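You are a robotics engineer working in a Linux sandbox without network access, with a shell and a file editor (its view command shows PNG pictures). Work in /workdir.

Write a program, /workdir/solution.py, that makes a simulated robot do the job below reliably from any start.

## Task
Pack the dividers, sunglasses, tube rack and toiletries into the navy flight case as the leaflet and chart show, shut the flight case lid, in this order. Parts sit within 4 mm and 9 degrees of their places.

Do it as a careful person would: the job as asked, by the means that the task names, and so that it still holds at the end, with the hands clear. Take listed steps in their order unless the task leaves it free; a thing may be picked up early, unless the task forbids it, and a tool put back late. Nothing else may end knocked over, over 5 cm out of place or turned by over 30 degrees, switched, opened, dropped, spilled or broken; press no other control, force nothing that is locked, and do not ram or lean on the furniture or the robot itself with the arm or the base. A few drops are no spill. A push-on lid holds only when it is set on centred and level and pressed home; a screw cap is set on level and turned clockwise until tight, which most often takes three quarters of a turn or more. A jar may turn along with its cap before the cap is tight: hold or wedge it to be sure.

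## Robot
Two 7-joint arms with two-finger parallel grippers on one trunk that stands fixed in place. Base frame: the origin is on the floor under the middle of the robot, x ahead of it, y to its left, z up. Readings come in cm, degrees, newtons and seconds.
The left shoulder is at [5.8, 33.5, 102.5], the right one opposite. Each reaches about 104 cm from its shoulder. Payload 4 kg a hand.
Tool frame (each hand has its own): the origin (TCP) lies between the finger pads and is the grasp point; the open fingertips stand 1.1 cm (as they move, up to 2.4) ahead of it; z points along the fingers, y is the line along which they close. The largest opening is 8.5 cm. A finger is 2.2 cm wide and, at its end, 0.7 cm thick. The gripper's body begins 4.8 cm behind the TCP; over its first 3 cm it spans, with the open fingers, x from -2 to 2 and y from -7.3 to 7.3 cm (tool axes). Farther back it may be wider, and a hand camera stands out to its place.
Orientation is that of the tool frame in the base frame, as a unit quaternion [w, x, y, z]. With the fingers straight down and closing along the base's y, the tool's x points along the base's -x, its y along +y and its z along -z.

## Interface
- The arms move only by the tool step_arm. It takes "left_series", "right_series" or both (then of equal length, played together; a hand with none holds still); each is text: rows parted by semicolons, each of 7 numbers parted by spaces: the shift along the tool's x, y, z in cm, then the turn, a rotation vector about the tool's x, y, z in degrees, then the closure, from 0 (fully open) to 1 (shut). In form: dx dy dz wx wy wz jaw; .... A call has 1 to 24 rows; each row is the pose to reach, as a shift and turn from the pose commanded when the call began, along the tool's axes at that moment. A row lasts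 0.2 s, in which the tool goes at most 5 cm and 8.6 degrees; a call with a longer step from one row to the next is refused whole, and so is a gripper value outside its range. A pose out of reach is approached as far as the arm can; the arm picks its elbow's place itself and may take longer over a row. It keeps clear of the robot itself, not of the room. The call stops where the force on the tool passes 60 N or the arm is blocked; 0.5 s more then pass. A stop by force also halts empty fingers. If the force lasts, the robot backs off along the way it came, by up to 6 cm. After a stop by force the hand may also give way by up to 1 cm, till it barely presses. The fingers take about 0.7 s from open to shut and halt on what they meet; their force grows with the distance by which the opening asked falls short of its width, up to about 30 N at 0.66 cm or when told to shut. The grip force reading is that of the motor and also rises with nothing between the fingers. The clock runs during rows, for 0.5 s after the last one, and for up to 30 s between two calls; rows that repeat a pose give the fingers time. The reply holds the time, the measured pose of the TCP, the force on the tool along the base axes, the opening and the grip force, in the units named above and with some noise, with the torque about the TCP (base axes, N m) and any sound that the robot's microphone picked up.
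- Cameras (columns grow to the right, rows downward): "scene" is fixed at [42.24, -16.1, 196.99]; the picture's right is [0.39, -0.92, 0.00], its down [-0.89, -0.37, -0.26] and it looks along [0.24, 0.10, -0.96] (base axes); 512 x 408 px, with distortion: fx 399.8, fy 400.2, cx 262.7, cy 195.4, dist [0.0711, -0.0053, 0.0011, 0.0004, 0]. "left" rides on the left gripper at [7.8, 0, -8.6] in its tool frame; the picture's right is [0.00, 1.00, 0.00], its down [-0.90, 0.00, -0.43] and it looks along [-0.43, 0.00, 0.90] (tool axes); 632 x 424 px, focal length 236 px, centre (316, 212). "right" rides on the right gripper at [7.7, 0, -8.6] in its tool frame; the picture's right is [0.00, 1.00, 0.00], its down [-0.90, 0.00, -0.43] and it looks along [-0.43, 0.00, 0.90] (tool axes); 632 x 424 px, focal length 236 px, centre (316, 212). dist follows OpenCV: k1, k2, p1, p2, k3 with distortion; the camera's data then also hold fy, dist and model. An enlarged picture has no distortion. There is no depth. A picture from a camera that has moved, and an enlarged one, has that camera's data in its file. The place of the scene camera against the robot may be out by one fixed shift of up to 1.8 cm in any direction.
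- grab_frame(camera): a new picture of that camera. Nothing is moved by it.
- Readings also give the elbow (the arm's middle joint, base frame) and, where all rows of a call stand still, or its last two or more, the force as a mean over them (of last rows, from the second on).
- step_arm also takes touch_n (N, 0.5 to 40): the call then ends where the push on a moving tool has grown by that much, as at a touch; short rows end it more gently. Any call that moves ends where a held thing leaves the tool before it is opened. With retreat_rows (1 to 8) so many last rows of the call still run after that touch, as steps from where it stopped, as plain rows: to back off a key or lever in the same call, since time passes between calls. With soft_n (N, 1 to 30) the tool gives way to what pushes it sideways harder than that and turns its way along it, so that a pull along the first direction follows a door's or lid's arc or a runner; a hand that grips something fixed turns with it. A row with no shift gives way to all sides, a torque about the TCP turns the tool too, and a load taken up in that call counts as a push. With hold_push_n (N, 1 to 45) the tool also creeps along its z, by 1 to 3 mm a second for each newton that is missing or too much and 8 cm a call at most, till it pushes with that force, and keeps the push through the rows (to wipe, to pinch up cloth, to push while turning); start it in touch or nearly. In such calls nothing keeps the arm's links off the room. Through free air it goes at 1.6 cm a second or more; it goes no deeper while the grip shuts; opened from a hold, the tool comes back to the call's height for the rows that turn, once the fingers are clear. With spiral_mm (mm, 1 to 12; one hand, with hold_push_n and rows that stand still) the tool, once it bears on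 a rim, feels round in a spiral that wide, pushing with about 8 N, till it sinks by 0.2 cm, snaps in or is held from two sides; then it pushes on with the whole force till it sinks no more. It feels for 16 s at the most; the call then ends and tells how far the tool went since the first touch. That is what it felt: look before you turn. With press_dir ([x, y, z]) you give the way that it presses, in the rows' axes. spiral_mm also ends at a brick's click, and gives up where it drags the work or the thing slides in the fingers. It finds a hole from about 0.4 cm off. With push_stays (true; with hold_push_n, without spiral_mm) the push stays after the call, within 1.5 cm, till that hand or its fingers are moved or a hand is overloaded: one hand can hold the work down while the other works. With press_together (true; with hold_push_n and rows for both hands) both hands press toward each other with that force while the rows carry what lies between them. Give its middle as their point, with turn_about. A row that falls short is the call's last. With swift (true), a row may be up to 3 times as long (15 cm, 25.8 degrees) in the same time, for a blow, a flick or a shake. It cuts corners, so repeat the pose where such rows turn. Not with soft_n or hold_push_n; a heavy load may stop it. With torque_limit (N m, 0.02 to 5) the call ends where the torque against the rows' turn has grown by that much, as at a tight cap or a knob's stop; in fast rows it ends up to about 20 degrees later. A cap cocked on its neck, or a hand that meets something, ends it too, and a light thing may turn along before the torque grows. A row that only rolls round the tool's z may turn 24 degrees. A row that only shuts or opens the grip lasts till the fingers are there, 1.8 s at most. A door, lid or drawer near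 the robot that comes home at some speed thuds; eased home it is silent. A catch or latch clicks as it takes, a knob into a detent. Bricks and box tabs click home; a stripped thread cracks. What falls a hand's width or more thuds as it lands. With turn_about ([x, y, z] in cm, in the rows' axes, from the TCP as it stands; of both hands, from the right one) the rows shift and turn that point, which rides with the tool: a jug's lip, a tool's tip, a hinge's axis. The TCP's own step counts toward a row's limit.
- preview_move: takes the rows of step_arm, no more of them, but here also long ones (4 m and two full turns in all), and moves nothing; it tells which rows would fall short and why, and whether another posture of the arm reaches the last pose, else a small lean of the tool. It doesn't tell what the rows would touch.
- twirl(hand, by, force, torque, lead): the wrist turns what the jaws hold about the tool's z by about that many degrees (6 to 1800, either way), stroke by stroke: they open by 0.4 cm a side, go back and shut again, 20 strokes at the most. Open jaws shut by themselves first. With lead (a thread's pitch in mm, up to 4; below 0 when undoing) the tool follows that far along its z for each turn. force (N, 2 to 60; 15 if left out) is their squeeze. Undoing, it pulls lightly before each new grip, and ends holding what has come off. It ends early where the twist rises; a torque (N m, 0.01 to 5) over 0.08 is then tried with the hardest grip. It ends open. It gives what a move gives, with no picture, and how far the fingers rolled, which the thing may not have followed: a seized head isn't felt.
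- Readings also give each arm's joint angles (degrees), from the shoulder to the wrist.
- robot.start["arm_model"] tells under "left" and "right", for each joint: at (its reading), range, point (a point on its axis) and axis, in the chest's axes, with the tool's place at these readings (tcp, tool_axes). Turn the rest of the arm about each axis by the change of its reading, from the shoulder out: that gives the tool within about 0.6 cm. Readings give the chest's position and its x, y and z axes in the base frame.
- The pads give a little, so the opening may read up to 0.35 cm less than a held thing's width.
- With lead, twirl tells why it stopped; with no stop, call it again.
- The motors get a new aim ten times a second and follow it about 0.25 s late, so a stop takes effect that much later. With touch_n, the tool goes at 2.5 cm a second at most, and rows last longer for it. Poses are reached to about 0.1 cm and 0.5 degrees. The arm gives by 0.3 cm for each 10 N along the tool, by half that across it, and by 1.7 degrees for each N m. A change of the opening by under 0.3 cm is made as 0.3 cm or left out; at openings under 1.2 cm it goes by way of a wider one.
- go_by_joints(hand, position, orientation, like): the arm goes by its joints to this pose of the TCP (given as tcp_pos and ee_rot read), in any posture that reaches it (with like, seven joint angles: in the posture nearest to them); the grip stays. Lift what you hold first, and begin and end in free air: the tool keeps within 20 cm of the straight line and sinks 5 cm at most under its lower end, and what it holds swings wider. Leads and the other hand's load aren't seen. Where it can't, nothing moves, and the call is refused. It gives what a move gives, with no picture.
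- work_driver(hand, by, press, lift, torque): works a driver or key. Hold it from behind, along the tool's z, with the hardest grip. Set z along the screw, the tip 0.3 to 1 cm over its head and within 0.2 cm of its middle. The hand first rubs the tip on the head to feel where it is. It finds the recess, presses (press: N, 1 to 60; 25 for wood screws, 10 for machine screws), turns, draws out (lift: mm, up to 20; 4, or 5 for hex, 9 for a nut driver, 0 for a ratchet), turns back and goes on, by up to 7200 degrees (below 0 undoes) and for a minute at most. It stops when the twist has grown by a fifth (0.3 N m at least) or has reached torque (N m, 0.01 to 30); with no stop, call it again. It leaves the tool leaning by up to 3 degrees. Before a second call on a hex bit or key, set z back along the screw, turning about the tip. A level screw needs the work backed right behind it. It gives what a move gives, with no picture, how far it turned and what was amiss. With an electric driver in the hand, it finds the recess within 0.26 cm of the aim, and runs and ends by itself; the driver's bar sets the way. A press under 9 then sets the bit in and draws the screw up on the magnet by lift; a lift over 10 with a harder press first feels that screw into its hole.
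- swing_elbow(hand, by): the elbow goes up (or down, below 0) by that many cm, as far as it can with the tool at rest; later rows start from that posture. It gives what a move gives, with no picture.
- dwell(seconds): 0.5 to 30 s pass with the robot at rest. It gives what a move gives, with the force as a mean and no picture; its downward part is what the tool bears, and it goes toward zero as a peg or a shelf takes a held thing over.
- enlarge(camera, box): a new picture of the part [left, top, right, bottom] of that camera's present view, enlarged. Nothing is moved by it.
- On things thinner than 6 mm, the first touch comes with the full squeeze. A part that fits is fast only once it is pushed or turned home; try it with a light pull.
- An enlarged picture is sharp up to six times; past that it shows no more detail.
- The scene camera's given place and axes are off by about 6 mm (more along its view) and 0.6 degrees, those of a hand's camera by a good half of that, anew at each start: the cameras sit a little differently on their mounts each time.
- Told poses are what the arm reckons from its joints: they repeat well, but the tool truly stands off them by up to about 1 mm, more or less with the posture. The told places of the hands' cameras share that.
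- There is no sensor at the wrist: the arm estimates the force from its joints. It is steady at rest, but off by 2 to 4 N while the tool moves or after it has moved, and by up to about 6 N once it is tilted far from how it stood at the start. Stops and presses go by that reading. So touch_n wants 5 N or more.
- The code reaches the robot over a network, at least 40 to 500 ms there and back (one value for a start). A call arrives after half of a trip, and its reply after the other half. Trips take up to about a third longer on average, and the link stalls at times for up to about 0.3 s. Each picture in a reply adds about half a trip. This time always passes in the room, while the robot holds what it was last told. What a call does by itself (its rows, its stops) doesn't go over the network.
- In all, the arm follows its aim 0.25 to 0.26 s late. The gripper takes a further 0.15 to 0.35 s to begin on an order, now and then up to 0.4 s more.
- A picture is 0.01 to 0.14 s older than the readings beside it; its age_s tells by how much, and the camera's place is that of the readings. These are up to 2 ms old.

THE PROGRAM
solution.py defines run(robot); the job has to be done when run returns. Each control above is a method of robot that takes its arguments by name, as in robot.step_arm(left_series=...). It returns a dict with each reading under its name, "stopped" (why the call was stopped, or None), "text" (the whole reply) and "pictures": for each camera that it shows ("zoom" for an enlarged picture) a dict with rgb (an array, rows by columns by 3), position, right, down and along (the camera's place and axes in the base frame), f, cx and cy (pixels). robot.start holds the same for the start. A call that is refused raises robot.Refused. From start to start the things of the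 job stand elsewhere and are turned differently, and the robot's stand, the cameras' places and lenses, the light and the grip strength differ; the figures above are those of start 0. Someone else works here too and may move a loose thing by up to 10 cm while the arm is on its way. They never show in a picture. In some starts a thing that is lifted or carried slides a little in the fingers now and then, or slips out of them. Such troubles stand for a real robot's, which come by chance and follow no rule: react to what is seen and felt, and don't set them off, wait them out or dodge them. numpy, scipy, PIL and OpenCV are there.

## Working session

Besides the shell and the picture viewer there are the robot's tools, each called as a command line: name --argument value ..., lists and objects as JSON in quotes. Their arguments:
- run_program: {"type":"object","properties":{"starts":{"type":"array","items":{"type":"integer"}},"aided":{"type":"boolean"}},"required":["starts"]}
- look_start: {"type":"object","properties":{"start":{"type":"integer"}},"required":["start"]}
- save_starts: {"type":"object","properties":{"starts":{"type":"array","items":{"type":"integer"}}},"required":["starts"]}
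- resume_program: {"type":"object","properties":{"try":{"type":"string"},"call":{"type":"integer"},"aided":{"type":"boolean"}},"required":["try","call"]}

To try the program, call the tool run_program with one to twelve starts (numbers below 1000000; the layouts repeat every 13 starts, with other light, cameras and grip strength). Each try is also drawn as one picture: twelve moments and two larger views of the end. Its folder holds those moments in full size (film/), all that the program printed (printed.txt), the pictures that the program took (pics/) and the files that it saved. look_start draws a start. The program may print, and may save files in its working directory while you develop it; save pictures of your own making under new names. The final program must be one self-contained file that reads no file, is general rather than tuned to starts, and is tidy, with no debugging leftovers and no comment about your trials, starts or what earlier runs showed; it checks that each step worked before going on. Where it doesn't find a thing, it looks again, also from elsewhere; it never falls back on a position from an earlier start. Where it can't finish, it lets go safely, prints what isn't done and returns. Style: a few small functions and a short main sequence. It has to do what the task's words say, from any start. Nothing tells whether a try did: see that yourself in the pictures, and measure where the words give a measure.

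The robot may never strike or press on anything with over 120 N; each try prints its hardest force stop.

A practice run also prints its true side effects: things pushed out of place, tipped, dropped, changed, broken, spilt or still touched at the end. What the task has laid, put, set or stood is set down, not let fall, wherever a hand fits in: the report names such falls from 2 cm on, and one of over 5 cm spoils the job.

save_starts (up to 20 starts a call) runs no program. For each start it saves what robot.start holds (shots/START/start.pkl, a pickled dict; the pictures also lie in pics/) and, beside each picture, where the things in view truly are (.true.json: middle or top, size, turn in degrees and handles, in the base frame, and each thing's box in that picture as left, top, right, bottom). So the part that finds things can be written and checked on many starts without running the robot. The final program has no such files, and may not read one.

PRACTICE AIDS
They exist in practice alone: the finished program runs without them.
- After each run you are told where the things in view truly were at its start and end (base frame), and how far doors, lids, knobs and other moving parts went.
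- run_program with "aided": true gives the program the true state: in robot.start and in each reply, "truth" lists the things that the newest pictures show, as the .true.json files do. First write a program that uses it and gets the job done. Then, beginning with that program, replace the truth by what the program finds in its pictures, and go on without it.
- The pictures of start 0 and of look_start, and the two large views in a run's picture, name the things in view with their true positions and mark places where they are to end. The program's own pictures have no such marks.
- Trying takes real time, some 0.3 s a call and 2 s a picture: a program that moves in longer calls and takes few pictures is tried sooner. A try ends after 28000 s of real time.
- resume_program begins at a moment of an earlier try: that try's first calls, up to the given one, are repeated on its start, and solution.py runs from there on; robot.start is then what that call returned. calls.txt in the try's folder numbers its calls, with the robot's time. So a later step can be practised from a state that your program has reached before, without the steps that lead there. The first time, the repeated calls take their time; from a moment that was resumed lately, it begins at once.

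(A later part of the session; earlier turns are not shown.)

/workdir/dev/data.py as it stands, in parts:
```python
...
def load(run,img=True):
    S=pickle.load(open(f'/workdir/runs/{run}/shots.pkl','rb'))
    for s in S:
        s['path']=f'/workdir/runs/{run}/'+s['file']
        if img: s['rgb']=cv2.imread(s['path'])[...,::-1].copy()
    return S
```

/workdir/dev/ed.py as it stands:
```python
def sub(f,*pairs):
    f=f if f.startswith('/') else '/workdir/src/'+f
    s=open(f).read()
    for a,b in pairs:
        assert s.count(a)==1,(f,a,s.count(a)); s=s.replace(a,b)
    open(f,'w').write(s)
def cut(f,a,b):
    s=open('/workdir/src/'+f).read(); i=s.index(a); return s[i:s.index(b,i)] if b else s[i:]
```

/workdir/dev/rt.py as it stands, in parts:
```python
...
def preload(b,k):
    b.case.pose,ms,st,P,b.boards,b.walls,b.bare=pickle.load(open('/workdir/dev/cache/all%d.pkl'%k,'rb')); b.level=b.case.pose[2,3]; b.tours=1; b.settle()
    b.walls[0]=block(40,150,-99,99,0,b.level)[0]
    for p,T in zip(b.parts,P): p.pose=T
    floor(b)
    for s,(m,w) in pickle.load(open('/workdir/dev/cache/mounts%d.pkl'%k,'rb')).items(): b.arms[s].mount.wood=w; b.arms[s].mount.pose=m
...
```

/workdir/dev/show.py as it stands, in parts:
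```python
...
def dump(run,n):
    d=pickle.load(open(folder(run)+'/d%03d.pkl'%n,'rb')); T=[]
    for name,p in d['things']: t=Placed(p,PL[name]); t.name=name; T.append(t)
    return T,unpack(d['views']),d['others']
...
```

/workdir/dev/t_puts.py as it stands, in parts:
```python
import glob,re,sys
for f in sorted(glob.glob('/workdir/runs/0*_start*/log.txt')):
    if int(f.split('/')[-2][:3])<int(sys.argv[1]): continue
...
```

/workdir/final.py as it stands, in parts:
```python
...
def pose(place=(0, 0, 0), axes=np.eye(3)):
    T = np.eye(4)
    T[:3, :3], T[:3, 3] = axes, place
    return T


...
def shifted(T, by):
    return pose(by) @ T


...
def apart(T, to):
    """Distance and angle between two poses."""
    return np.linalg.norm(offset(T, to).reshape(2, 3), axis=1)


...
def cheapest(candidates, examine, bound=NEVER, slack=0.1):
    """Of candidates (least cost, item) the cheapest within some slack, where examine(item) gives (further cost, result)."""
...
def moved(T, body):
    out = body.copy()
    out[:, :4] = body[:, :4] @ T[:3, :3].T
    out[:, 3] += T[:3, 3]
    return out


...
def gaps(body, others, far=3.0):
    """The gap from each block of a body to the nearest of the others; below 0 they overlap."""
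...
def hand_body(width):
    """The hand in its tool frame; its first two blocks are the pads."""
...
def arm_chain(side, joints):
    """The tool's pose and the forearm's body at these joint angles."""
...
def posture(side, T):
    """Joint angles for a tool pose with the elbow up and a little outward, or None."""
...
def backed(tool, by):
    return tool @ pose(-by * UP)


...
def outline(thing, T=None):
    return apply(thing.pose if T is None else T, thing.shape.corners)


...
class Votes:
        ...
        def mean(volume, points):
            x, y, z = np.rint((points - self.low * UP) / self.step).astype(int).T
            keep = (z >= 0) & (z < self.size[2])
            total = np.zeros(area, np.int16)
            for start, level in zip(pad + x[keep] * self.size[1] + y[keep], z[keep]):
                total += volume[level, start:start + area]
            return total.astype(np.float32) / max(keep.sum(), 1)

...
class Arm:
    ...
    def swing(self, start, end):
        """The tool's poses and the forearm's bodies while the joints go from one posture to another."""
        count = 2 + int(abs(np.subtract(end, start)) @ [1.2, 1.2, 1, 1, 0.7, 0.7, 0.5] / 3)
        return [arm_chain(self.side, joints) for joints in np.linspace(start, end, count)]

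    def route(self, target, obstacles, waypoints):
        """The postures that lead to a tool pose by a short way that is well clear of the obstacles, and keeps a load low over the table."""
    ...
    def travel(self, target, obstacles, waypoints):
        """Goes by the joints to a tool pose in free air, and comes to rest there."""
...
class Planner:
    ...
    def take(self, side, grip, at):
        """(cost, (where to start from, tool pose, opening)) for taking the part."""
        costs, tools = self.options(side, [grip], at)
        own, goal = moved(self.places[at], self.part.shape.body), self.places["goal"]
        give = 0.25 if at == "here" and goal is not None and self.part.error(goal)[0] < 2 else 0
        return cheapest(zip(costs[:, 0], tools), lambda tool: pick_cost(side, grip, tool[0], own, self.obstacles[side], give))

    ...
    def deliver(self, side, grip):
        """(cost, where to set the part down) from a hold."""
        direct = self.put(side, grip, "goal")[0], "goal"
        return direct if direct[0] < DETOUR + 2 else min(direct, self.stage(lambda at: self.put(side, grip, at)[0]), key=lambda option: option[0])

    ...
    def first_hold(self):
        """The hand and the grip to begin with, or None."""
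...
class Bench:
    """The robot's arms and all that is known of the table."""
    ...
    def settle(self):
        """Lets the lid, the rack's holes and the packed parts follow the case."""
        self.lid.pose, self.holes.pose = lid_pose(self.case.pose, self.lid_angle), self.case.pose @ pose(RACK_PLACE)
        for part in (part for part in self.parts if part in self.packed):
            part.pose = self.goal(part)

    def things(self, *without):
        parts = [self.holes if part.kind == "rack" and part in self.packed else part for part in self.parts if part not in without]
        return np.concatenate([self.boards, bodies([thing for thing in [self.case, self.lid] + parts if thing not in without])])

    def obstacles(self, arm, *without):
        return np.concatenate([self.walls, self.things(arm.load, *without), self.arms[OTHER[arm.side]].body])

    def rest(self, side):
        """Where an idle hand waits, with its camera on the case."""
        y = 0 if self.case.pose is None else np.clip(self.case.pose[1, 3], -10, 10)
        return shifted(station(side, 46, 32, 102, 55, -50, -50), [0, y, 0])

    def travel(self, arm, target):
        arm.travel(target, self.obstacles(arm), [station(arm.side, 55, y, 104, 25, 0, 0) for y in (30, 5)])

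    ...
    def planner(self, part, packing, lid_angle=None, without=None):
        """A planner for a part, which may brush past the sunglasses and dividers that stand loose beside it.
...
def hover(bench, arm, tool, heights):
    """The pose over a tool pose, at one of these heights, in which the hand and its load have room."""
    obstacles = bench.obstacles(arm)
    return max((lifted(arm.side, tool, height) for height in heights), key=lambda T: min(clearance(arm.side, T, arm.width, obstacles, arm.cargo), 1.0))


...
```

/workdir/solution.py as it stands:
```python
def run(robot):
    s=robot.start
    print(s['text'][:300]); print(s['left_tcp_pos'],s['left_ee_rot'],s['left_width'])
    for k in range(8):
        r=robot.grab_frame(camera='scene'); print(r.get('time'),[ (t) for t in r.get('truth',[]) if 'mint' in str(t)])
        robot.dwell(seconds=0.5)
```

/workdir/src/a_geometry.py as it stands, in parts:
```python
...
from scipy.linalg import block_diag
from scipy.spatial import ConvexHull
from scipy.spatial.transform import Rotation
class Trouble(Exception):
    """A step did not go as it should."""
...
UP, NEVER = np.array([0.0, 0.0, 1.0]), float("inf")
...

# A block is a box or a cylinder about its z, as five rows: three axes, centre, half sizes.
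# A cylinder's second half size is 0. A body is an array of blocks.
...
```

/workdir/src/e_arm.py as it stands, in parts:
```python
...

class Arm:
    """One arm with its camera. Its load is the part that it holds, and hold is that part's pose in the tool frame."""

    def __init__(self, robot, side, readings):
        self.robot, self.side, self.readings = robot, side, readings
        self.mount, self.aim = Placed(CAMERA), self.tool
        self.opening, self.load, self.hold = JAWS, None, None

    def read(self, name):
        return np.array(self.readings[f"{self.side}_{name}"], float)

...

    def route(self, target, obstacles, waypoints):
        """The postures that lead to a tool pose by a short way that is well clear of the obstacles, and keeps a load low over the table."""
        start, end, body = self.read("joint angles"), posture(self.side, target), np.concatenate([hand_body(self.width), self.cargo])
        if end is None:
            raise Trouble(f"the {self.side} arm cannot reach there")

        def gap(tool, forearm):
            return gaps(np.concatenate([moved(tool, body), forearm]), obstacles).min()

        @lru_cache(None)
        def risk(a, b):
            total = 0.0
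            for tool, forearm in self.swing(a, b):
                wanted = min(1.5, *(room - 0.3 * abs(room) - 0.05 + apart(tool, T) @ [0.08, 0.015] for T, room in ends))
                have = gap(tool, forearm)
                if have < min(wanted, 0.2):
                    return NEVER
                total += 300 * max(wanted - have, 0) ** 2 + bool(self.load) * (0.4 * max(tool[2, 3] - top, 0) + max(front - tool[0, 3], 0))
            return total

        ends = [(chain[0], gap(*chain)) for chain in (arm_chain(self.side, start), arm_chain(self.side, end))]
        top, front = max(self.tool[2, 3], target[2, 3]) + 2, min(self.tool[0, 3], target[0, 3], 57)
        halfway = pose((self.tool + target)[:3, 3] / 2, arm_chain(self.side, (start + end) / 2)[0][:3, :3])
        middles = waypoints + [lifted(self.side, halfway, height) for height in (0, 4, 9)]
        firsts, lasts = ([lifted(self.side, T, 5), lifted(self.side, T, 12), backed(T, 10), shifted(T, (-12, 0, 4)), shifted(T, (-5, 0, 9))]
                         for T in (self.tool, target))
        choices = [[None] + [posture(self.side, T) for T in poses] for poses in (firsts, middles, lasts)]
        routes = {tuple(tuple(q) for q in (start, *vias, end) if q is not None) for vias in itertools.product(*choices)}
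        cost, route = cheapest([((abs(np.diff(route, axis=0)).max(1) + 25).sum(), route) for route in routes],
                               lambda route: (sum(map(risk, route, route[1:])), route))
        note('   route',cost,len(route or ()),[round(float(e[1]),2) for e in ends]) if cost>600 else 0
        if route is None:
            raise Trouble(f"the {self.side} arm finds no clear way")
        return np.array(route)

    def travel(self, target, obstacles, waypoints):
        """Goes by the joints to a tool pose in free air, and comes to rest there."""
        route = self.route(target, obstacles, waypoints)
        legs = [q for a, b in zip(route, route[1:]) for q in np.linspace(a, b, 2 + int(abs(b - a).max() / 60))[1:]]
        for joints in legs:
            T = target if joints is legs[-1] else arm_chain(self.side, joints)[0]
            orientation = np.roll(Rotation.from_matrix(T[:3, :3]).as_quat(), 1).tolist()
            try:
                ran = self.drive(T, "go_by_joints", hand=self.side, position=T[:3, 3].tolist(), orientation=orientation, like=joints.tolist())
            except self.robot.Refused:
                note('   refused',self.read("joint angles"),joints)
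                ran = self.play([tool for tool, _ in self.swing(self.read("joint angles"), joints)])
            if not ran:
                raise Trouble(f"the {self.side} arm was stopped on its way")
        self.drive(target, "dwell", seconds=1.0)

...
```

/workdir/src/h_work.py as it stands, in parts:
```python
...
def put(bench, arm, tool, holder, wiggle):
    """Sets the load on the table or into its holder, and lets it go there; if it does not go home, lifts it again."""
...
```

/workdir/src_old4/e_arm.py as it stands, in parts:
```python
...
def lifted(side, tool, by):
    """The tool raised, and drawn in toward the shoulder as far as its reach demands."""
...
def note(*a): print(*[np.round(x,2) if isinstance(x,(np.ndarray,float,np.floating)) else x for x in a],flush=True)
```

resume_program --try "030_start111" --call 741 --aided true

```text
start 111: the program ran to its end; ended at 1243 s after 16 calls; force stops 0; side effects: none; picture: runs/031_start111/film.png
truly, at the start (base frame, cm): tan divider middle [52.0, 37.7, 76.0], turned 59.0 degrees; tan divider middle [71.3, 23.4, 75.5], turned -180.0 degrees; tan divider middle [65.8, 35.1, 76.1], turned -87.0 degrees; folded white sunglasses middle [76.1, 35.7, 77.1], turned -87.0 degrees; folded green sunglasses middle [70.9, 35.4, 77.1], turned -87.0 degrees; folded yellow sunglasses middle [87.7, 40.7, 75.4], turned 59.0 degrees; cream tube rack middle [71.1, -15.5, 76.0], turned -87.0 degrees; sun cream tube middle [68.4, -46.3, 78.4], turned -135.0 degrees; night cream tube middle [67.7, -27.2, 78.1], turned 162.0 degrees; foot cream tube middle [69.5, -35.1, 78.4], turned 133.0 degrees; face wash tube middle [83.8, -24.8, 78.1], turned 16.0 degrees; hand gel bottle middle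 [60.6, -26.5, 77.7], turned -23.0 degrees; perfume roller middle [58.6, -33.1, 77.6], turned 83.0 degrees; lip balm stick middle [74.8, -37.2, 77.2], turned 18.0 degrees; eye drop bottle middle [55.1, -25.5, 77.0], turned -110.0 degrees; mint tin middle [55.4, -16.6, 75.3], turned 61.0 degrees
truly, at the end (base frame, cm): tan divider middle [67.0, 10.2, 76.0], turned 90.0 degrees; tan divider middle [74.2, 10.2, 76.0], turned 90.0 degrees; tan divider middle [70.6, 10.3, 76.0], turned 90.0 degrees; folded white sunglasses middle [76.1, 10.2, 77.0], turned -89.0 degrees; folded green sunglasses middle [72.4, 10.2, 77.0], turned -90.0 degrees; folded yellow sunglasses middle [68.8, 10.1, 77.0], turned -90.0 degrees; cream tube rack middle [68.0, -3.1, 76.5], turned -90.0 degrees; sun cream tube middle [74.6, -0.3, 78.8], turned -91.0 degrees; night cream tube middle [74.6, -5.8, 78.5], turned 89.0 degrees; foot cream tube middle [70.3, -0.3, 78.8], turned -90.0 degrees; face wash tube middle [70.3, -5.8, 78.5], turned 90.0 degrees; hand gel bottle middle [65.8, -0.3, 78.2], turned -43.0 degrees; perfume roller middle [65.9, -5.9, 78.1], turned -38.0 degrees; lip balm stick middle [61.3, -0.3, 77.7], turned -124.0 degrees; eye drop bottle middle [61.3, -5.8, 77.5], turned 134.0 degrees; mint tin middle [59.0, -10.5, 75.3], turned -70.0 degrees
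time: 1232.5
left_tcp_pos: [58.69, -3.69, 89.69]
left_ee_rot: [0.007, 0.982, 0.189, 0.003]
left_wrist_force: [0.1, 1.9, 2.3]
left_moment: [-0.1, 0.17, 0.06]
left_width: 0.0
left_gripper_force: 25.2
left_joint angles: [23.6, 55.8, -30.7, 50.6, 25.3, 78.1, -69.0]
left_elbow: [37.9, 19.7, 126.41]
right
[58.69, -3.69, 89.69] [0.007, 0.982, 0.189, 0.003] 0.0
None [{'name': 'mint tin', 'centre': [59.0, -10.5, 75.3], 'size': [4.0, 4.0, 2.6], 'yaw': -70.0, 'tilt': 180, 'foot_top_z': [74.0, 76.6]}]
None [{'name': 'mint tin', 'centre': [59.0, -10.5, 75.3], 'size': [4.0, 4.0, 2.6], 'yaw': -70.0, 'tilt': 180, 'foot_top_z': [74.0, 76.6]}]
None [{'name': 'mint tin', 'centre': [59.0, -10.5, 75.3], 'size': [4.0, 4.0, 2.6], 'yaw': -70.0, 'tilt': 180, 'foot_top_z': [74.0, 76.6]}]
None [{'name': 'mint tin', 'centre': [59.0, -10.5, 75.3], 'size': [4.0, 4.0, 2.6], 'yaw': -70.0, 'tilt': 180, 'foot_top_z': [74.0, 76.6]}]
None [{'name': 'mint tin', 'centre': [59.0, -10.5, 75.3], 'size': [4.0, 4.0, 2.6], 'yaw': -70.0, 'tilt': 180, 'foot_top_z': [74.0, 76.6]}]
None [{'name': 'mint tin', 'centre': [59.0, -10.5, 75.3], 'size': [4.0, 4.0, 2.6], 'yaw': -70.0, 'tilt': 180, 'foot_top_z': [74.0, 76.6]}]
None [{'name': 'mint tin', 'centre': [59.0, -10.5, 75.3], 'size': [4.0, 4.0, 2.6], 'yaw': -70.0, 'tilt': 180, 'foot_top_z': [74.0, 76.6]}]
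None [{'name': 'mint tin', 'centre': [59.0, -10.5, 75.3], 'size': [4.0, 4.0, 2.6], 'yaw': -70.0, 'tilt': 180, 'foot_top_z': [74.0, 76.6]}]
```

```bash
cd /workdir; cp final.py solution.py; cat runs/02[0-9]_*/printed.txt runs/030_*/printed.txt 2>/dev/null | grep -o "the [a-z ]* slipped[a-z ]*" | sort | uniq -c | sort -rn; find runs -maxdepth 1 -name "02[0-9]_*" | wc -l; cat dev/drv_full.py | head -70
```

```text
      4 the yellow sunglasses slipped in the fingers
      3 the white sunglasses slipped in the fingers
      3 the night cream slipped in the fingers
      2 the tube rack slipped in the fingers
      2 the plug slipped in the fingers
      2 the mint tin slipped in the fingers
      2 the lip balm slipped in the fingers
      2 the hand gel slipped out of the fingers
      2 the green sunglasses slipped in the fingers
      2 the face wash slipped in the fingers
      2 the divider slipped out of the fingers
      1 the white sunglasses slipped out of the fingers
      1 the sun cream slipped out of the fingers
      1 the sun cream slipped in the fingers
      1 the plug slipped out of the fingers
      1 the perfume slipped in the fingers
      1 the night cream slipped out of the fingers
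      1 the mint tin slipped out of the fingers
      1 the lip balm slipped out of the fingers
      1 the foot cream slipped out of the fingers
      1 the face wash slipped out of the fingers
      1 the eye drops slipped in the fingers
      1 the earplug pot slipped out of the fingers
68
import sys; sys.path.insert(0,'/workdir/dev')
import rt
def run(robot): rt.logged(rt.h_work.run,robot)
```

```bash
cd /workdir; for f in runs/02[4-8]_*/log.txt; do grep -H -A12 "slipped" $f | grep -E "slipped|found" | cut -c1-170 | sed 's#runs/##; s#/log.txt##'; done | head -70
```

```text
024_start64:Looking again: the plug slipped in the fingers.
024_start67:Looking again: the face wash slipped in the fingers.
024_start68:Looking again: the white sunglasses slipped in the fingers.
024_start68-  found white sunglasses 1 0.62 [75.42 28.86 77.04] [-0.    0.02  1.  ]
024_start68:Looking again: the night cream slipped in the fingers.
024_start70:Looking again: the lip balm slipped in the fingers.
024_start71:Looking again: the yellow sunglasses slipped in the fingers.
024_start71-  found yellow sunglasses 1 0.66 [74.33 35.72 76.62] [-0.    1.   -0.02]
028_start80:Looking again: the green sunglasses slipped in the fingers.
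028_start80-  found green sunglasses 2 0.54 [74.   41.2  76.58] [-0.    0.89 -0.46]
028_start84:Looking again: the tube rack slipped in the fingers.
028_start84-  found tube rack 1 0.77 [ 71.09 -17.58  75.89] [-0. -0.  1.]
028_start85:Looking again: the white sunglasses slipped in the fingers.
028_start85-  found white sunglasses 1 0.63 [74.53 34.49 76.77] [-0.01  1.   -0.01]
028_start85:Looking again: the eye drops slipped in the fingers.
028_start85:Looking again: the plug slipped in the fingers.
028_start89:Looking again: the white sunglasses slipped in the fingers.
028_start89-  found white sunglasses 1 0.64 [77.05 40.58 77.07] [-0.    0.01  1.  ]
028_start89:Looking again: the night cream slipped in the fingers.
028_start89-  found night cream 1 0.7 [ 71.09 -35.04  77.99] [ 0.   -0.01  1.  ]
```

```bash
cd /workdir/dev; cat t_plan.py | head -70; echo ------; cat rt.py | head -60; echo -----; sed -n 80,118p ../src/e_arm.py | grep -n "note" 
```

```text
from rt import *
class R:
    start={**{s+'_tcp_pos':[46,32*v,102] for s,v in SIDES.items()},**{s+'_ee_rot':[0,0,1,0] for s in SIDES},'time':0}
def plan(b,p,packing=True):
    t0=time.process_time(); P=b.planner(p,packing); h=P.first_hold()
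    if h is None: return 'NONE %.1fs'%(time.process_time()-t0),99
    s,g=h; c,(S,T,o)=P.take(s,g,'here'); held=g if p.kind=='sunglasses' else g.square; c2,w=P.deliver(s,held); out='%s %s w%.1f g%.1f take %.1f %s o%.1f'%(s,g.tool[:3,3].round(1),g.width,g.cost,c,ang(T),o)
    if c2>PASSING+2:
        c3,r=P.pass_on(s,g.square); out+=' PASS %.1f'%c3+(' %s %s %s'%(r[0].tool[:3,3].round(1),ang(r[1]@g.tool),ang(r[1]@r[0].tool)) if r else '')
    else: out+=' -> %s %.1f %s'%(w,c2,ang(P.put(s,held,w)[1]))
    return out+' %.1fs'%(time.process_time()-t0),c+c2+g.cost
if __name__=='__main__':
  for k in map(int,sys.argv[2:]):
    b=Bench(R); preload(b,k); t0=time.process_time()
    for p in b.parts:
        out,c=plan(b,p)
        if c>float(sys.argv[1]): print(k,p.name,out,flush=True)
        if c==99: b.lid_angle=LID_AJAR; b.settle(); print('   ajar',plan(b,p,False)[0]); b.lid_angle=100
        b.packed.append(p); b.settle()
    print(k,'total %.0fs'%(time.process_time()-t0))
------
"""run-time helpers for development"""
import os,sys,pickle,time,traceback
os.environ['OMP_NUM_THREADS']=os.environ['OPENBLAS_NUM_THREADS']='1'
sys.path.insert(0,'/workdir/src')
import h_work
from h_work import *
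cv2.setNumThreads(1)
np.set_printoptions(precision=2,suppress=True,linewidth=200)
def pack_views(views):
    return [dict(jpg=cv2.imencode('.jpg',v.rgb[...,::-1],[cv2.IMWRITE_JPEG_QUALITY,97,cv2.IMWRITE_JPEG_SAMPLING_FACTOR,cv2.IMWRITE_JPEG_SAMPLING_FACTOR_444])[1],f=v.f,middle=v.middle,stand=v.stand.pose,sid=id(v.stand),mount=v.mount.pose,side=v.mount.side,wood=v.mount.wood,hands=v.hands) for v in views]
N=[0]; B=[]
def state(b): return dict(case=b.case.pose,lid=b.lid_angle,poses=[p.pose for p in b.parts],packed=[b.parts.index(p) for p in b.packed],tours=b.tours,walls=b.walls,level=b.level,boards=b.boards,bare=b.bare,tumbled=[p.tumbled for p in b.parts],
    arms={s:dict(mount=a.mount.pose,wood=getattr(a.mount,'wood',None),opening=a.opening,load=a.load and b.parts.index(a.load),hold=a.hold) for s,a in b.arms.items()},readings={k:v for k,v in b.arms['left'].readings.items() if k not in('pictures','arm_model')})
def floor(b):
    if b.level is None: return
    b.floor=Votes([], (44, -66, b.level + 0.2), (112, 66, b.level + 0.5), 0.4, NOTHING)
    if b.bare is not None and b.bare.shape[1]==3:
        m=np.zeros(b.floor.size[:2],np.uint8)
        for c,r in zip(b.floor.cells(b.bare),b.bare[:,2]): cv2.circle(m,(int(c[1]),int(c[0])),int(r/.4),1,-1)
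        b.bare=m|cv2.dilate(b.floor.covered([p for p in b.to_pack if p.pose is not None and outline(p)[:,2].min()<b.level+.3]),np.ones((7,7)))
def restore(b,S,readings=False):
    b.case.pose,b.lid_angle,b.tours,b.walls,b.level,b.boards,b.bare=[S[k] for k in 'case lid tours walls level boards bare'.split()]
    for p,T in zip(b.parts,S['poses']): p.pose=T
    b.packed=[b.parts[i] for i in S['packed']]
    for p,t in zip(b.parts,S.get('tumbled',[])): p.tumbled=t
    floor(b)
    for s,a in b.arms.items():
        d=S['arms'][s]; a.mount.pose,a.mount.wood,a.opening,a.hold=d['mount'],d['wood'],d['opening'],d['hold']; a.load=None if d['load'] is None else b.parts[d['load']]
        if readings: a.readings.update(S['readings']); a.aim=a.tool
    if b.case.pose is not None: b.lid.pose=lid_pose(b.case.pose,b.lid_angle); b.holes.pose=b.case.pose@pose(RACK_PLACE)
def debug(tag,things,views,others):
    N[0]+=1
    pickle.dump(dict(tag=tag,things=[(getattr(t,'name','lid' if tag=='lid' else 'case'),t.pose) for t in things],views=pack_views(views),others=others,state=state(B[-1])),open('d%03d.pkl'%N[0],'wb')); return '#%d@%d'%(N[0],B[-1].arms['left'].readings['time'])
init=Bench.__init__
def bench_init(b,robot):
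    init(b,robot); B.append(b)
    for s,a in b.arms.items(): a.mount.side=s
Bench.__init__=bench_init
def number(): return int(os.getcwd().split('start')[-1].split('_')[0])
def preload(b,k):
    b.case.pose,ms,st,P,b.boards,b.walls,b.bare=pickle.load(open('/workdir/dev/cache/all%d.pkl'%k,'rb')); b.level=b.case.pose[2,3]; b.tours=1; b.settle()
    b.walls[0]=block(40,150,-99,99,0,b.level)[0]
    for p,T in zip(b.parts,P): p.pose=T
    floor(b)
    for s,(m,w) in pickle.load(open('/workdir/dev/cache/mounts%d.pkl'%k,'rb')).items(): b.arms[s].mount.wood=w; b.arms[s].mount.pose=m
def logged(f,robot):
    """runs f with the log in a file; prints the gist"""
    HOOK['debug']=debug; t0=time.time()
    with open('log.txt','w') as o:
        old=sys.stdout; sys.stdout=o
        try: f(robot)
        except Exception: print('CRASH'); traceback.print_exc(file=o)
        sys.stdout=old
    L=open('log.txt').read().split('\n'); print(*[l for l in L if l.startswith(('Looking','Not done','All is','The case','CRASH'))],'caught',sum('CAUGHT' in l for l in L),'real %d cpu %d MB %d'%(time.time()-t0,time.process_time(),__import__('resource').getrusage(0).ru_maxrss//1024))
-----
31:        note('   route',cost,len(route or ()),[round(float(e[1]),2) for e in ends]) if cost>600 else 0
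```

```bash
cd /workdir; sed -n 1,60p runs/028_start93/log.txt | cut -c1-190
```

```text
refine 0.57 [72.97 14.87 73.75]
lid 0.51 99.37 #2@144
refine 0.58 [73.04 14.92 73.78]
missing []
divider left at [65.75 41.3  75.92] grip [-0.43  0.    4.09] 1.1 0.0 t15 h-86 r-90 cost 0.21 2.6
  confirm 0.66 [0.1  0.48] #3@185
  gripped 1.12 of 1.1 26.5 [-0.8  1.2  1.8]
  measure [0.62] hold [ 0.    0.07 -0.06  0.    0.15  0.02] #4@194
  put t16 h-79 r-90 ease 0.0 gap 0.95 reach 71.85
  measure [0.72 0.67] hold [-0.01  0.05  0.14 -0.01  0.09 -0.48] #5@204
  measure [0.72 0.66] hold [ 0.   -0.01  0.03 -0.01  0.1   0.1 ] #6@206
  down [-0.01  0.02  0.18] [-0.9  0.7  5.3]
  measure [0.73 0.69] hold [-0.01  0.   -0.05 -0.   -0.02 -0.1 ] #7@213
  confirm 0.81 [0.09 4.14] #8@218
  is off by 0.03 1.41
divider left at [60.54 41.31 75.92] grip [-0.22  0.    4.13] 1.1 0.0 t7 h-84 r-90 cost 0.02 3.4
  confirm 0.66 [0.09 0.45] #9@226
  gripped 1.12 of 1.1 26.7 [-0.5  0.9  1.2]
  measure [0.62] hold [ 0.04  0.08  0.01  0.01  1.06 -0.02] #10@235
  put t6 h-89 r-89 ease 0.0 gap 0.81 reach 70.46
  measure [0.62 0.67] hold [-0.    0.02  0.06 -0.01 -0.51 -0.19] #11@242
  measure [0.66 0.68] hold [ 0.    0.    0.01 -0.01  0.14 -0.05] #12@244
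  down [0.   0.03 0.18] [-1.   1.2  3.4]
  measure [0.66 0.71] hold [-0.01 -0.   -0.03  0.01 -0.32 -0.05] #13@251
  confirm 0.72 [0.18 0.54] #14@256
  is off by 0.1 0.38
divider left at [55.82 43.97 75.36] grip [0.   0.   4.15] 1.1 0.0 t0 h116 r85 cost 0.0 3.4
  confirm 0.55 [0.13 1.09] #15@271
  gripped 1.09 of 1.1 27.2 [-0.1  1.3 -0.6]
  measure [0.66] hold [-0.1   0.09  0.1  -0.02 -0.71 -0.09] #16@280
  put t0 h90 r90 ease -0.0 gap 0.9 reach 67.51
  measure [0.59 0.65] hold [-0.04  0.    0.1  -0.01 -0.5   0.1 ] #17@286
  measure [0.67 0.66] hold [ 0.05  0.01  0.03 -0.    0.28 -0.1 ] #18@288
  down [ 0.05 -0.    0.07] [-2.6 -1.1  2.5]
  measure [0.71 0.68] hold [ 0.   -0.   -0.1  -0.    0.2   0.09] #19@296
  confirm 0.75 [0.1  0.45] #20@300
  is off by 0.04 0.44
white sunglasses left at [71.59 45.28 76.97] grip [ 0.   -0.34  5.65] 2.05 1.5 t11 h-3 r-95 cost 0.6 3.5
  confirm 0.64 [0.07 0.66] #21@321
  gripped 2.18 of 2.05 26.7 [-2.  -0.3  0.6]
  measure [0.63] hold [ 0.11 -0.05  0.03  0.18  0.92 -0.25] #22@330
  put t11 h4 r-90 ease 0.8 gap 0.48 reach 70.11
  measure [0.59 0.66] hold [-0.06  0.06  0.08 -0.74 -0.74  0.13] #23@339
  measure [0.59 0.7 ] hold [ 0.01  0.    0.   -0.04  0.12 -0.05] #24@341
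  down [-0.02  0.04 -0.05] [-1.9 -1.   0.5]
  measure [0.55 0.67] hold [ 0.01 -0.01 -0.03 -0.06 -0.01  0.02] #25@348
  confirm 0.55 [0.97 2.48] #26@353
  is off by 0.29 2.36
green sunglasses left at [76.1  41.27 76.95] grip [ 0.   -0.18  5.67] 2.05 0.75 t8 h-1 r-90 cost 0.03 4.3
  confirm 0.59 [0.11 1.35] #27@359
  gripped 2.11 of 2.05 27.6 [ 0.1 -1.6  2. ]
  measure [0.58] hold [ 0.03  0.15  0.12 -1.91  0.41  0.  ] #28@368
  put t7 h2 r-89 ease -0.0 gap 0.14 reach 68.59
  measure [0.56 0.68] hold [-0.08  0.04  0.03 -0.48 -1.01 -0.09] #29@374
  measure [0.55 0.7 ] hold [ 0.    0.05  0.11 -0.42  0.09  0.06] #30@375
  down [ 0.03 -0.06  0.1 ] [-0.8 -1.4  2.2]
  measure [0.52 0.72] hold [ 0.06 -0.07 -0.17  0.71  0.2   0.08] #31@383
  confirm 0.64 [0.17 1.37] #32@388
  is off by 0.09 0.54
yellow sunglasses left at [90.03 38.82 76.72] grip [1.25 0.07 5.02] 2.05 0.75 t50 h-46 r129 cost 1.15 5.5
```

```bash
cd /workdir/dev; export OMP_NUM_THREADS=1 OPENBLAS_NUM_THREADS=1; cat > t_route.py <<'E'
"""t_route.py make | run : carries of all layouts, and how high the loads go"""
from rt import *
class R:
    start={**{s+'_tcp_pos':[46,32*v,102] for s,v in SIDES.items()},**{s+'_ee_rot':[0,0,1,0] for s in SIDES},'time':0}
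def place(arm,T,width):
    arm.readings[arm.side+'_tcp_pos']=T[:3,3]; arm.readings[arm.side+'_ee_rot']=np.roll(Rotation.from_matrix(T[:3,:3]).as_quat(),1)
    arm.readings[arm.side+'_joint angles']=posture(arm.side,T); arm.readings[arm.side+'_width']=width; arm.aim=T
def make(k):
    b=Bench(R); preload(b,k); out=[]
    for i,p in enumerate(b.parts):
        P=b.planner(p,True); h=P.first_hold()
        if h:
            s,g=h; c,(S,T,o)=P.take(s,g,'here'); held=g if p.kind=='sunglasses' else g.square; c2,w=P.deliver(s,held)
            if w=='goal' and c2<=PASSING+2: out.append((k,i,s,T,inv(g.tool),g.width,P.put(s,held,w)[1]))
        b.packed.append(p); b.settle()
    return out
def setup(k,i,s,T,hold,width,put):
    b=Bench(R); preload(b,k); b.packed=b.parts[:i]; b.settle(); p=b.parts[i]; arm=b.arms[s]
    place(b.arms[OTHER[s]],b.rest(OTHER[s]),0); place(arm,T,width); arm.load,arm.hold=p,hold
    place(arm,hover(b,arm,T,(3,4.5,6)),width)
    return b,arm,p,hover(b,arm,put,ENTRY[p.kind]+np.array([2.5,5,8]))
if __name__=='__main__':
  if sys.argv[1]=='make':
    pickle.dump([c for k in range(13) for c in make(k)],open('cache/carries.pkl','wb'))
  else:
    rows={}
    for c in pickle.load(open('cache/carries.pkl','rb')):
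        b,arm,p,target=setup(*c); got=[]
        arm.travel=lambda *a,**k: got.append(arm.route(*a,**k)); t0=time.process_time()
        try: b.travel(arm,target)
        except Trouble as e: print(c[:3],p.name,e); continue
        t=time.process_time()-t0; r=got[0]
        tools=[T for a,e in zip(r,r[1:]) for T,_ in arm.swing(a,e)]
        low=np.array([outline(p,T@arm.hold)[:,2].min()-b.level for T in tools]); xs=[(T@arm.hold)[0,3] for T in tools]
        way=np.r_[0,np.linalg.norm(np.diff([T[:3,3] for T in tools],axis=0),axis=1)]
        obst=b.obstacles(arm); body=np.concatenate([hand_body(arm.width),arm.cargo]); g=min(gaps(moved(T,body),obst).min() for T in tools)
        legs=sum(1+int(abs(e-a).max()/60) for a,e in zip(r,r[1:]))
        row=[low[0],low[-1],low.max(),low@way/way.sum(),way.sum(),legs,min(xs),g,t]; rows.setdefault(p.kind,[]).append(row)
        if sys.argv[2:] and p.kind in sys.argv[2:]: print(c[0],p.name,c[2],np.array(row))
    print('start end max mean way legs minx gap cpu')
    for k,v in rows.items(): print(k,len(v),np.mean(v,0),'max',np.max(v,0)[[2,3,8]],'min',np.min(v,0)[[6,7]])
E
timeout 550 python t_route.py make; echo done
```

```text
done
```

```bash
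cd /workdir/dev; export OMP_NUM_THREADS=1 OPENBLAS_NUM_THREADS=1; timeout 550 python t_route.py run pot
```

```text
   route 838.05 3 [2.08, 1.12]
   route 1349.08 4 [2.97, 1.01]
0 earplug pot left [ 3.03  4.   12.52  8.06 30.16  2.   56.19  0.81  0.61]
0 mint tin right [ 2.92  6.5  13.59  9.33 65.01  3.   61.92  1.7   2.04]
1 earplug pot left [ 2.98  4.   12.49  8.88 40.76  3.   58.46  1.2   1.75]
1 mint tin left [ 3.05  6.5   8.05  6.98 24.85  2.   53.58  1.94  0.1 ]
2 earplug pot left [ 3.03  4.    7.51  5.52 15.19  2.   58.25  0.74  0.28]
2 mint tin left [ 3.    6.5  13.75  9.27 40.42  2.   58.8   2.5   0.33]
3 earplug pot left [ 3.06  4.   12.53  8.04 26.63  4.   53.72  0.89  1.83]
3 mint tin right [ 3.02  6.5  15.02 11.29 44.85  3.   61.89  1.78  0.69]
4 earplug pot left [ 3.03  4.    7.51  5.52 12.73  2.   52.86  0.83  0.07]
4 mint tin right [ 3.01  6.5  13.57  9.22 55.75  2.   56.89  2.27  3.33]
5 earplug pot left [ 3.    4.    8.    5.97 13.18  2.   55.    0.75  0.25]
5 mint tin right [ 2.99  6.5  13.7   9.33 45.14  2.   59.86  2.5   1.46]
6 earplug pot right [ 3.05  4.   13.    7.91 57.16  2.   53.75  1.04  2.47]
6 mint tin left [ 3.03  6.5  13.59  9.12 42.31  4.   56.64  2.5   1.35]
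   route 1367.16 4 [2.25, 1.5]
7 earplug pot right [ 3.02  4.   26.08 13.48 74.6   6.   58.04  0.87  2.74]
7 mint tin left [ 3.03  6.49 13.76  9.31 37.55  2.   55.42  2.23  0.41]
8 earplug pot left [ 3.04  4.    7.51  5.52 14.18  2.   52.16  0.82  0.21]
8 mint tin right [ 3.05  6.49 13.72  9.24 43.08  2.   56.69  2.5   1.31]
   route 913.44 3 [1.51, 1.75]
   route 1471.44 4 [2.19, 1.01]
9 earplug pot left [ 3.05  4.    7.52  5.52 13.08  2.   53.52  0.92  0.18]
9 mint tin right [ 3.13  6.5  13.78  9.45 45.01  2.   54.55  2.5   2.68]
10 earplug pot right [ 3.01  4.   13.    7.91 56.39  3.   56.91  1.05  2.53]
10 mint tin right [ 2.97  6.5  13.49  9.1  52.23  4.   61.9   1.21  2.99]
   route 831.87 4 [3.0, 1.12]
11 earplug pot right [ 2.98  4.   13.    7.91 66.05  4.   56.95  1.04  3.33]
11 mint tin left [ 3.02  6.5   8.76  7.72 35.73  5.   52.95  1.44  0.6 ]
12 earplug pot left [ 3.07  4.   12.53  8.06 23.81  2.   53.58  1.    0.22]
12 mint tin right [ 3.    6.5  13.75  9.29 53.86  2.   61.88  1.16  0.87]
start end max mean way legs minx gap cpu
divider 39 [ 3.39  6.5   9.02  7.34 31.63  3.69 58.31  1.96  0.88] max [10.57  8.99  5.59] min [49.11  1.16]
sunglasses 32 [ 3.46  6.95 11.1   8.61 37.22  2.75 66.    1.4   0.94] max [24.39 17.21  3.81] min [52.32  0.8 ]
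rack 12 [ 3.02  6.5  14.68 10.73 37.32  3.   63.68  1.05  0.69] max [24.33 15.93  1.59] min [56.12  0.69]
tube 51 [ 2.99  5.89 10.39  7.19 42.55  3.16 63.29  1.31  1.33] max [19.11 11.36  5.67] min [49.85  0.54]
bottle 51 [ 3.05  5.87 10.74  7.33 37.36  2.43 59.49  1.35  0.84] max [26.76 17.94  4.23] min [50.5   0.56]
plug 12 [ 2.97  5.89 12.65  8.5  43.62  3.5  56.05  1.59  1.89] max [15.5  10.26  3.47] min [49.95  0.64]
pot 26 [ 3.02  5.25 12.37  8.34 39.6   2.73 56.63  1.47  1.33] max [26.08 13.48  3.33] min [52.16  0.74]
```

```bash
cd /workdir/dev; export OMP_NUM_THREADS=1 OPENBLAS_NUM_THREADS=1; cp -r ../src ../src_old10; python - <<'E'
from ed import *
old=cut('e_arm.py','        @lru_cache(None)\n        def risk(a, b):','        note(\'   route\'')
new='''        @lru_cache(None)
        def risk(a, b):
            total = 0.0
            for tool, forearm in self.swing(a, b):
                wanted = min(1.5, *(room - 0.3 * abs(room) - 0.05 + apart(tool, T) @ [0.08, 0.015] for T, room in ends))
                have = gap(tool, forearm)
                if have < min(wanted, 0.2):
                    return NEVER
                total += 500 * max(wanted - have, 0) ** 2
            return total

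        @lru_cache(None)
        def peril(joints):
            x, _, z = arm_chain(self.side, np.array(joints))[0][:3, 3]
            return 1 + bool(self.load) * (0.3 * max(z - min(self.tool[2, 3], target[2, 3]), 0) + 0.25 * max(57 - x, 0))

        def effort(a, b):
            return (abs(np.subtract(a, b)).max() + 25) * (peril(a) + peril(b)) / 2

        ends = [(chain[0], gap(*chain)) for chain in (arm_chain(self.side, start), arm_chain(self.side, end))]
        halfway = pose((self.tool + target)[:3, 3] / 2, arm_chain(self.side, (start + end) / 2)[0][:3, :3])
        sidesteps = SIDESTEPS * bool(self.load)
        middles = waypoints + [lifted(self.side, shifted(halfway, step), height) for height in (0, 4, 9) for step in [(0, 0, 0)] + sidesteps[:2]]
        firsts, lasts = ([lifted(self.side, T, 5), lifted(self.side, T, 12), backed(T, 10)]
                         + [shifted(T, step) for step in [(-12, 0, 4), (-5, 0, 9)] + sidesteps] for T in (self.tool, target))
        choices = [[None] + [posture(self.side, T) for T in poses] for poses in (firsts, middles, lasts)]
        routes = {tuple(tuple(q) for q in (start, *vias, end) if q is not None) for vias in itertools.product(*choices)}
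        cost, route = cheapest([(sum(map(effort, route, route[1:])), route) for route in routes],
                               lambda route: (sum(map(risk, route, route[1:])), route), slack=20)
'''
sub('e_arm.py',(old,new),('\n\nclass Arm:','\nSIDESTEPS = [(-4.5, 0, 0), (-9, 0, 0), (0, 8, 0), (0, -8, 0), (0, 0, 2.5)]\n\n\nclass Arm:'),('if cost>600','if cost>2500'))
E
head -8 ../src/e_arm.py; timeout 550 python t_route.py run pot
```

```text
from d_parts import *
# ---------------------------------------------------------------- the arms

SIDESTEPS = [(-4.5, 0, 0), (-9, 0, 0), (0, 8, 0), (0, -8, 0), (0, 0, 2.5)]


class Arm:
    """One arm with its camera. Its load is the part that it holds, and hold is that part's pose in the tool frame."""
0 earplug pot left [ 3.03  4.   12.52  8.06 30.16  2.   56.19  0.81  0.41]
0 mint tin right [ 2.92  6.5  13.59  9.33 65.01  3.   61.92  1.7   2.  ]
1 earplug pot left [ 2.98  4.   12.49  8.41 38.97  3.   58.46  1.2   1.62]
1 mint tin left [ 3.05  6.5   6.5   5.9  22.31  2.   53.58  1.64  0.21]
2 earplug pot left [ 3.03  4.    7.51  5.52 15.19  2.   58.25  0.74  0.51]
2 mint tin left [ 3.    6.5   8.75  6.87 38.23  2.   58.38  2.47  0.39]
3 earplug pot left [ 3.06  4.   12.53  8.04 26.63  4.   53.72  0.89  2.02]
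3 mint tin right [ 3.02  6.5  15.02 10.98 46.46  3.   61.89  1.38  1.67]
4 earplug pot left [ 3.03  4.    7.51  5.52 12.73  2.   52.86  0.83  0.13]
4 mint tin right [ 3.01  6.5  13.57  9.22 55.75  2.   56.89  2.27  1.9 ]
5 earplug pot left [ 3.    4.    8.    5.97 13.18  2.   55.    0.75  0.29]
5 mint tin right [ 2.99  6.5  13.7   9.33 45.14  2.   59.86  2.5   1.21]
6 earplug pot right [ 3.05  4.   13.    7.91 57.16  2.   53.75  1.04  1.56]
6 mint tin left [ 3.03  6.5   8.59  6.69 40.18  4.   54.63  1.36  0.86]
7 earplug pot right [  3.02   4.    26.38  16.   105.13   6.    58.04   1.5    5.32]
7 mint tin left [ 3.03  6.49 13.76  9.31 37.55  2.   55.42  2.23  0.44]
8 earplug pot left [ 3.04  4.    7.51  5.52 14.18  2.   52.16  0.82  0.15]
8 mint tin right [ 3.05  6.49 13.72  9.24 43.08  2.   56.69  2.5   1.25]
9 earplug pot left [ 3.05  4.    7.52  5.52 13.08  2.   53.52  0.92  0.14]
9 mint tin right [ 3.13  6.5   8.78  7.01 42.77  2.   53.77  1.35  1.07]
10 earplug pot right [ 3.01  4.   14.    8.48 58.53  2.   57.28  1.2   1.95]
10 mint tin right [ 2.97  6.5  13.49  9.19 53.18  4.   61.9   2.31  3.16]
11 earplug pot right [ 2.98  4.   13.    7.45 82.76  5.   56.95  1.04  4.08]
11 mint tin left [ 3.02  6.5   6.51  5.05 34.59  5.   52.95  1.52  0.63]
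12 earplug pot left [ 3.07  4.   12.53  8.06 23.81  2.   53.58  1.    0.44]
12 mint tin right [ 3.    6.5  13.75  8.81 57.32  3.   61.88  1.32  1.53]
start end max mean way legs minx gap cpu
divider 39 [ 3.39  6.5   7.72  6.18 31.58  3.82 56.94  1.55  1.01] max [10.57  7.82  2.89] min [49.11  1.16]
sunglasses 32 [ 3.46  6.95  8.97  6.98 32.71  2.81 68.02  1.42  1.  ] max [24.39 17.21  4.02] min [52.32  0.87]
rack 12 [ 3.02  6.5  13.52  9.67 37.01  3.   63.15  1.08  1.41] max [24.58 16.85  3.34] min [56.12  0.77]
tube 51 [ 2.99  5.89  8.61  5.87 39.95  3.24 64.03  1.25  1.33] max [15.71  9.09  5.93] min [49.85  0.69]
bottle 51 [ 3.05  5.87  8.06  5.63 34.08  2.47 60.    1.34  0.86] max [13.66 10.11  4.67] min [50.5   0.94]
plug 12 [ 2.97  5.89 10.71  7.13 46.33  3.58 54.37  1.48  1.95] max [15.5   9.28  3.44] min [50.65  0.59]
pot 26 [ 3.02  5.25 11.7   7.98 41.27  2.77 56.52  1.43  1.34] max [26.38 16.    5.32] min [52.16  0.74]
```

```bash
cd /workdir/dev; export OMP_NUM_THREADS=1 OPENBLAS_NUM_THREADS=1; cp ../src_old10/e_arm.py ../src/e_arm.py; python - <<'E'
from ed import *
old=cut('e_arm.py','        @lru_cache(None)\n        def risk(a, b):','    def travel(')
new='''        def risk(a, b):
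            total = 0.0
            for tool, forearm in self.swing(postures[a], postures[b]):
                wanted = min(1.5, *(room - 0.3 * abs(room) - 0.05 + apart(tool, T) @ [0.08, 0.015] for T, room in ends))
                have = gap(tool, forearm)
                if have < min(wanted, 0.2):
                    return NEVER
                total += 500 * max(wanted - have, 0) ** 2
            return total

        ends = [(chain[0], gap(*chain)) for chain in (arm_chain(self.side, start), arm_chain(self.side, end))]
        vias = [posture(self.side, T) for T in waypoints + self.detours(target, start, end)]
        postures = np.array([start] + [q for q in vias if q is not None and gap(*arm_chain(self.side, q)) > 0.4] + [end])
        x, _, z = np.array([arm_chain(self.side, q)[0][:3, 3] for q in postures]).T
        peril = 1 + bool(self.load) * (0.3 * np.maximum(z - min(z[0], z[-1]), 0) + 0.25 * np.maximum(57 - x, 0))
        path = shortest_path((abs(postures[:, None] - postures).max(2) + 25) * (peril[:, None] + peril) / 2, risk)
        if path is None:
            raise Trouble(f"the {self.side} arm finds no clear way")
        return postures[path]

'''
det='''    def detours(self, target, start, end):
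        """Tool poses by which a way may lead; with a load, also many low ones that go round things."""
        near = [via for T in (self.tool, target)
                for via in (lifted(self.side, T, 5), lifted(self.side, T, 12), backed(T, 10), shifted(T, (-12, 0, 4)), shifted(T, (-5, 0, 9)))]
        shares, steps = (np.linspace(0, 1, 5), itertools.product((-9, -4.5, 0, 5), (-2, 0, 2.5, 5, 9))) if self.load else ([0.5], [(0, 0), (0, 4), (0, 9)])
        line = [pose((self.tool + share * (target - self.tool))[:3, 3], arm_chain(self.side, start + share * (end - start))[0][:3, :3]) for share in shares]
        return near + [lifted(self.side, shifted(T, (x, 0, 0)), z) for x, z in steps for T in line]

    def route('''
sub('e_arm.py',(old,new),('    def route(',det))
sub('a_geometry.py',('# A block is a box','''def shortest_path(costs, further):
    """The cheapest path from the first node to the last, or None; further(a, b) adds to a step's cost and is asked only where it matters."""
    known = np.zeros(costs.shape, bool)
    while True:
        before, path = dijkstra(costs, indices=0, return_predecessors=True)[1], [len(costs) - 1]
        while path[0] > 0:
            path.insert(0, before[path[0]])
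        step = next((step for step in zip(path, path[1:]) if not known[step]), None)
        if path[0] < 0 or step is None:
            return None if path[0] < 0 else path
        costs[step], known[step] = costs[step] + further(*step), True


# A block is a box'''),('from scipy.spatial import ConvexHull','from scipy.sparse.csgraph import dijkstra\nfrom scipy.spatial import ConvexHull'))
sub('a_geometry.py',('''        step = next((step for step in zip(path, path[1:]) if not known[step]), None)
        if path[0] < 0 or step is None:
            return None if path[0] < 0 else path
''','''        if path[0] < 0:
            return None
        step = next((step for step in zip(path, path[1:]) if not known[step]), None)
        if step is None:
            return path
'''))
E
timeout 560 python t_route.py run pot
```

```text
(no output)
```

```bash
cd /workdir/dev; export OMP_NUM_THREADS=1 OPENBLAS_NUM_THREADS=1; sed -i "s/    for c in pickle.load(open('cache\/carries.pkl','rb')):/    for c in pickle.load(open('cache\/carries.pkl','rb'))[int(os.environ.get('A',0))::int(os.environ.get('S',1))]:/" t_route.py; S=11 timeout 200 python -u -m cProfile -o /tmp/p.prof t_route.py run pot tube bottle rack divider sunglasses plug; python -c "
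import pstats; pstats.Stats('/tmp/p.prof').sort_stats('cumtime').print_stats(14)" | cut -c1-150 | tail -18
```

```text
0 divider left [ 3.03  6.5   6.5   5.73 36.86  3.   50.34  1.43  1.84]
0 hand gel right [ 3.01  4.6   8.8   5.84 47.51  4.   61.34  1.   11.94]
1 green sunglasses left [ 3.05  6.5   8.05  7.   23.26  2.   52.32  1.53  0.75]
1 earplug pot left [ 2.98  4.   12.74  8.15 38.65  2.   58.46  1.1   4.13]
2 face wash right [ 2.97  7.1   7.88  3.78 35.35  4.   66.16  1.48  1.85]
3 green sunglasses left [ 3.62  6.5   7.57  6.37 24.97  2.   70.27  1.37  1.11]
3 mint tin right [ 3.02  6.5  12.02  9.82 40.94  3.   61.89  1.66  6.84]
4 hand gel left [ 3.09  4.6   5.97  5.15 14.12  2.   52.92  1.01  0.47]
5 green sunglasses left [ 3.02  6.5   8.11  6.06 36.57  2.   70.14  1.56  2.24]
5 plug right [ 2.92  4.3   9.3   6.69 55.22  4.   53.84  0.88 16.84]
6 night cream left [ 2.97  7.1   7.97  6.8  23.84  2.   52.49  1.84  0.39]
7 divider left [ 3.04  6.5   6.5   4.81 35.05  4.   52.3   1.6   1.4 ]
7 lip balm right [ 3.03  4.6   6.71  5.18 41.55  2.   60.32  1.01  2.86]
8 tube rack right [ 3.08  6.5   6.5   5.45 23.06  2.   64.96  1.12  0.75]
8 mint tin right [ 3.05  6.49  9.72  7.6  42.17  3.   56.69  1.61  8.7 ]
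9 face wash right [ 3.    7.1   7.1   4.07 31.73  3.   67.63  1.66  0.26]
10 white sunglasses left [ 3.07  7.3   9.07  6.97 43.27  3.   65.87  1.51  8.71]
10 earplug pot right [ 3.01  4.   12.75  7.88 51.57  2.   57.28  0.94 10.59]
11 foot cream right [ 2.88  4.6   7.1   4.07 46.89  5.   65.79  1.01 15.99]
12 divider left [ 3.64  6.5   6.85  6.36 23.25  4.   60.44  1.48  7.23]
12 plug right [ 2.96  6.8  14.83  7.88 40.65  3.   57.03  1.38 10.96]
start end max mean way legs minx gap cpu
divider 3 [ 3.24  6.5   6.62  5.63 31.72  3.67 54.36  1.5   3.49] max [6.85 6.36 7.23] min [50.34  1.43]
bottle 3 [ 3.04  4.6   7.16  5.39 34.39  2.67 58.2   1.01  5.09] max [ 8.8   5.84 11.94] min [52.92  1.  ]
sunglasses 4 [ 3.19  6.7   8.2   6.6  32.02  2.25 64.65  1.49  3.2 ] max [9.07 7.   8.71] min [52.32  1.37]
pot 4 [ 3.02  5.25 11.81  8.37 43.33  2.5  58.58  1.33  7.56] max [12.75  9.82 10.59] min [56.69  0.94]
tube 4 [ 2.95  6.47  7.51  4.68 34.45  3.5  63.02  1.5   4.62] max [ 7.97  6.8  15.99] min [52.49  1.01]
plug 2 [ 2.94  5.55 12.07  7.29 47.94  3.5  55.44  1.13 13.9 ] max [14.83  7.88 16.84] min [53.84  0.88]
rack 1 [ 3.08  6.5   6.5   5.45 23.06  2.   64.96  1.12  0.75] max [6.5  5.45 0.75] min [64.96  1.12]

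   ncalls  tottime  percall  cumtime  percall filename:lineno(function)
    422/1    0.004    0.000  124.088  124.088 {built-in method builtins.exec}
        1    0.010    0.010  124.088  124.088 t_route.py:1(<module>)
       21    0.000    0.000  116.438    5.545 /workdir/src/g_bench.py:53(travel)
       21    0.001    0.000  116.425    5.544 t_route.py:29(<lambda>)
       21    0.016    0.001  116.424    5.544 /workdir/src/e_arm.py:88(route)
       21    0.845    0.040  113.960    5.427 /workdir/src/a_geometry.py:104(shortest_path)
     5715    0.704    0.000  108.658    0.019 /workdir/src/e_arm.py:97(risk)
   110142    0.527    0.000   49.985    0.000 /workdir/src/e_arm.py:94(gap)
   111752    9.772    0.000   48.618    0.000 /workdir/src/a_geometry.py:156(gaps)
   180539    4.696    0.000   36.579    0.000 /workdir/src/a_geometry.py:226(arm_chain)
     5768    0.277    0.000   36.134    0.006 /workdir/src/e_arm.py:75(swing)
   323262    0.670    0.000   23.072    0.000 /workdir/src/e_arm.py:100(<genexpr>)
   215508    0.355    0.000   22.359    0.000 /workdir/src/a_geometry.py:77(apart)
   215508    1.068    0.000   20.667    0.000 /workdir/src/a_geometry.py:72(offset)
```

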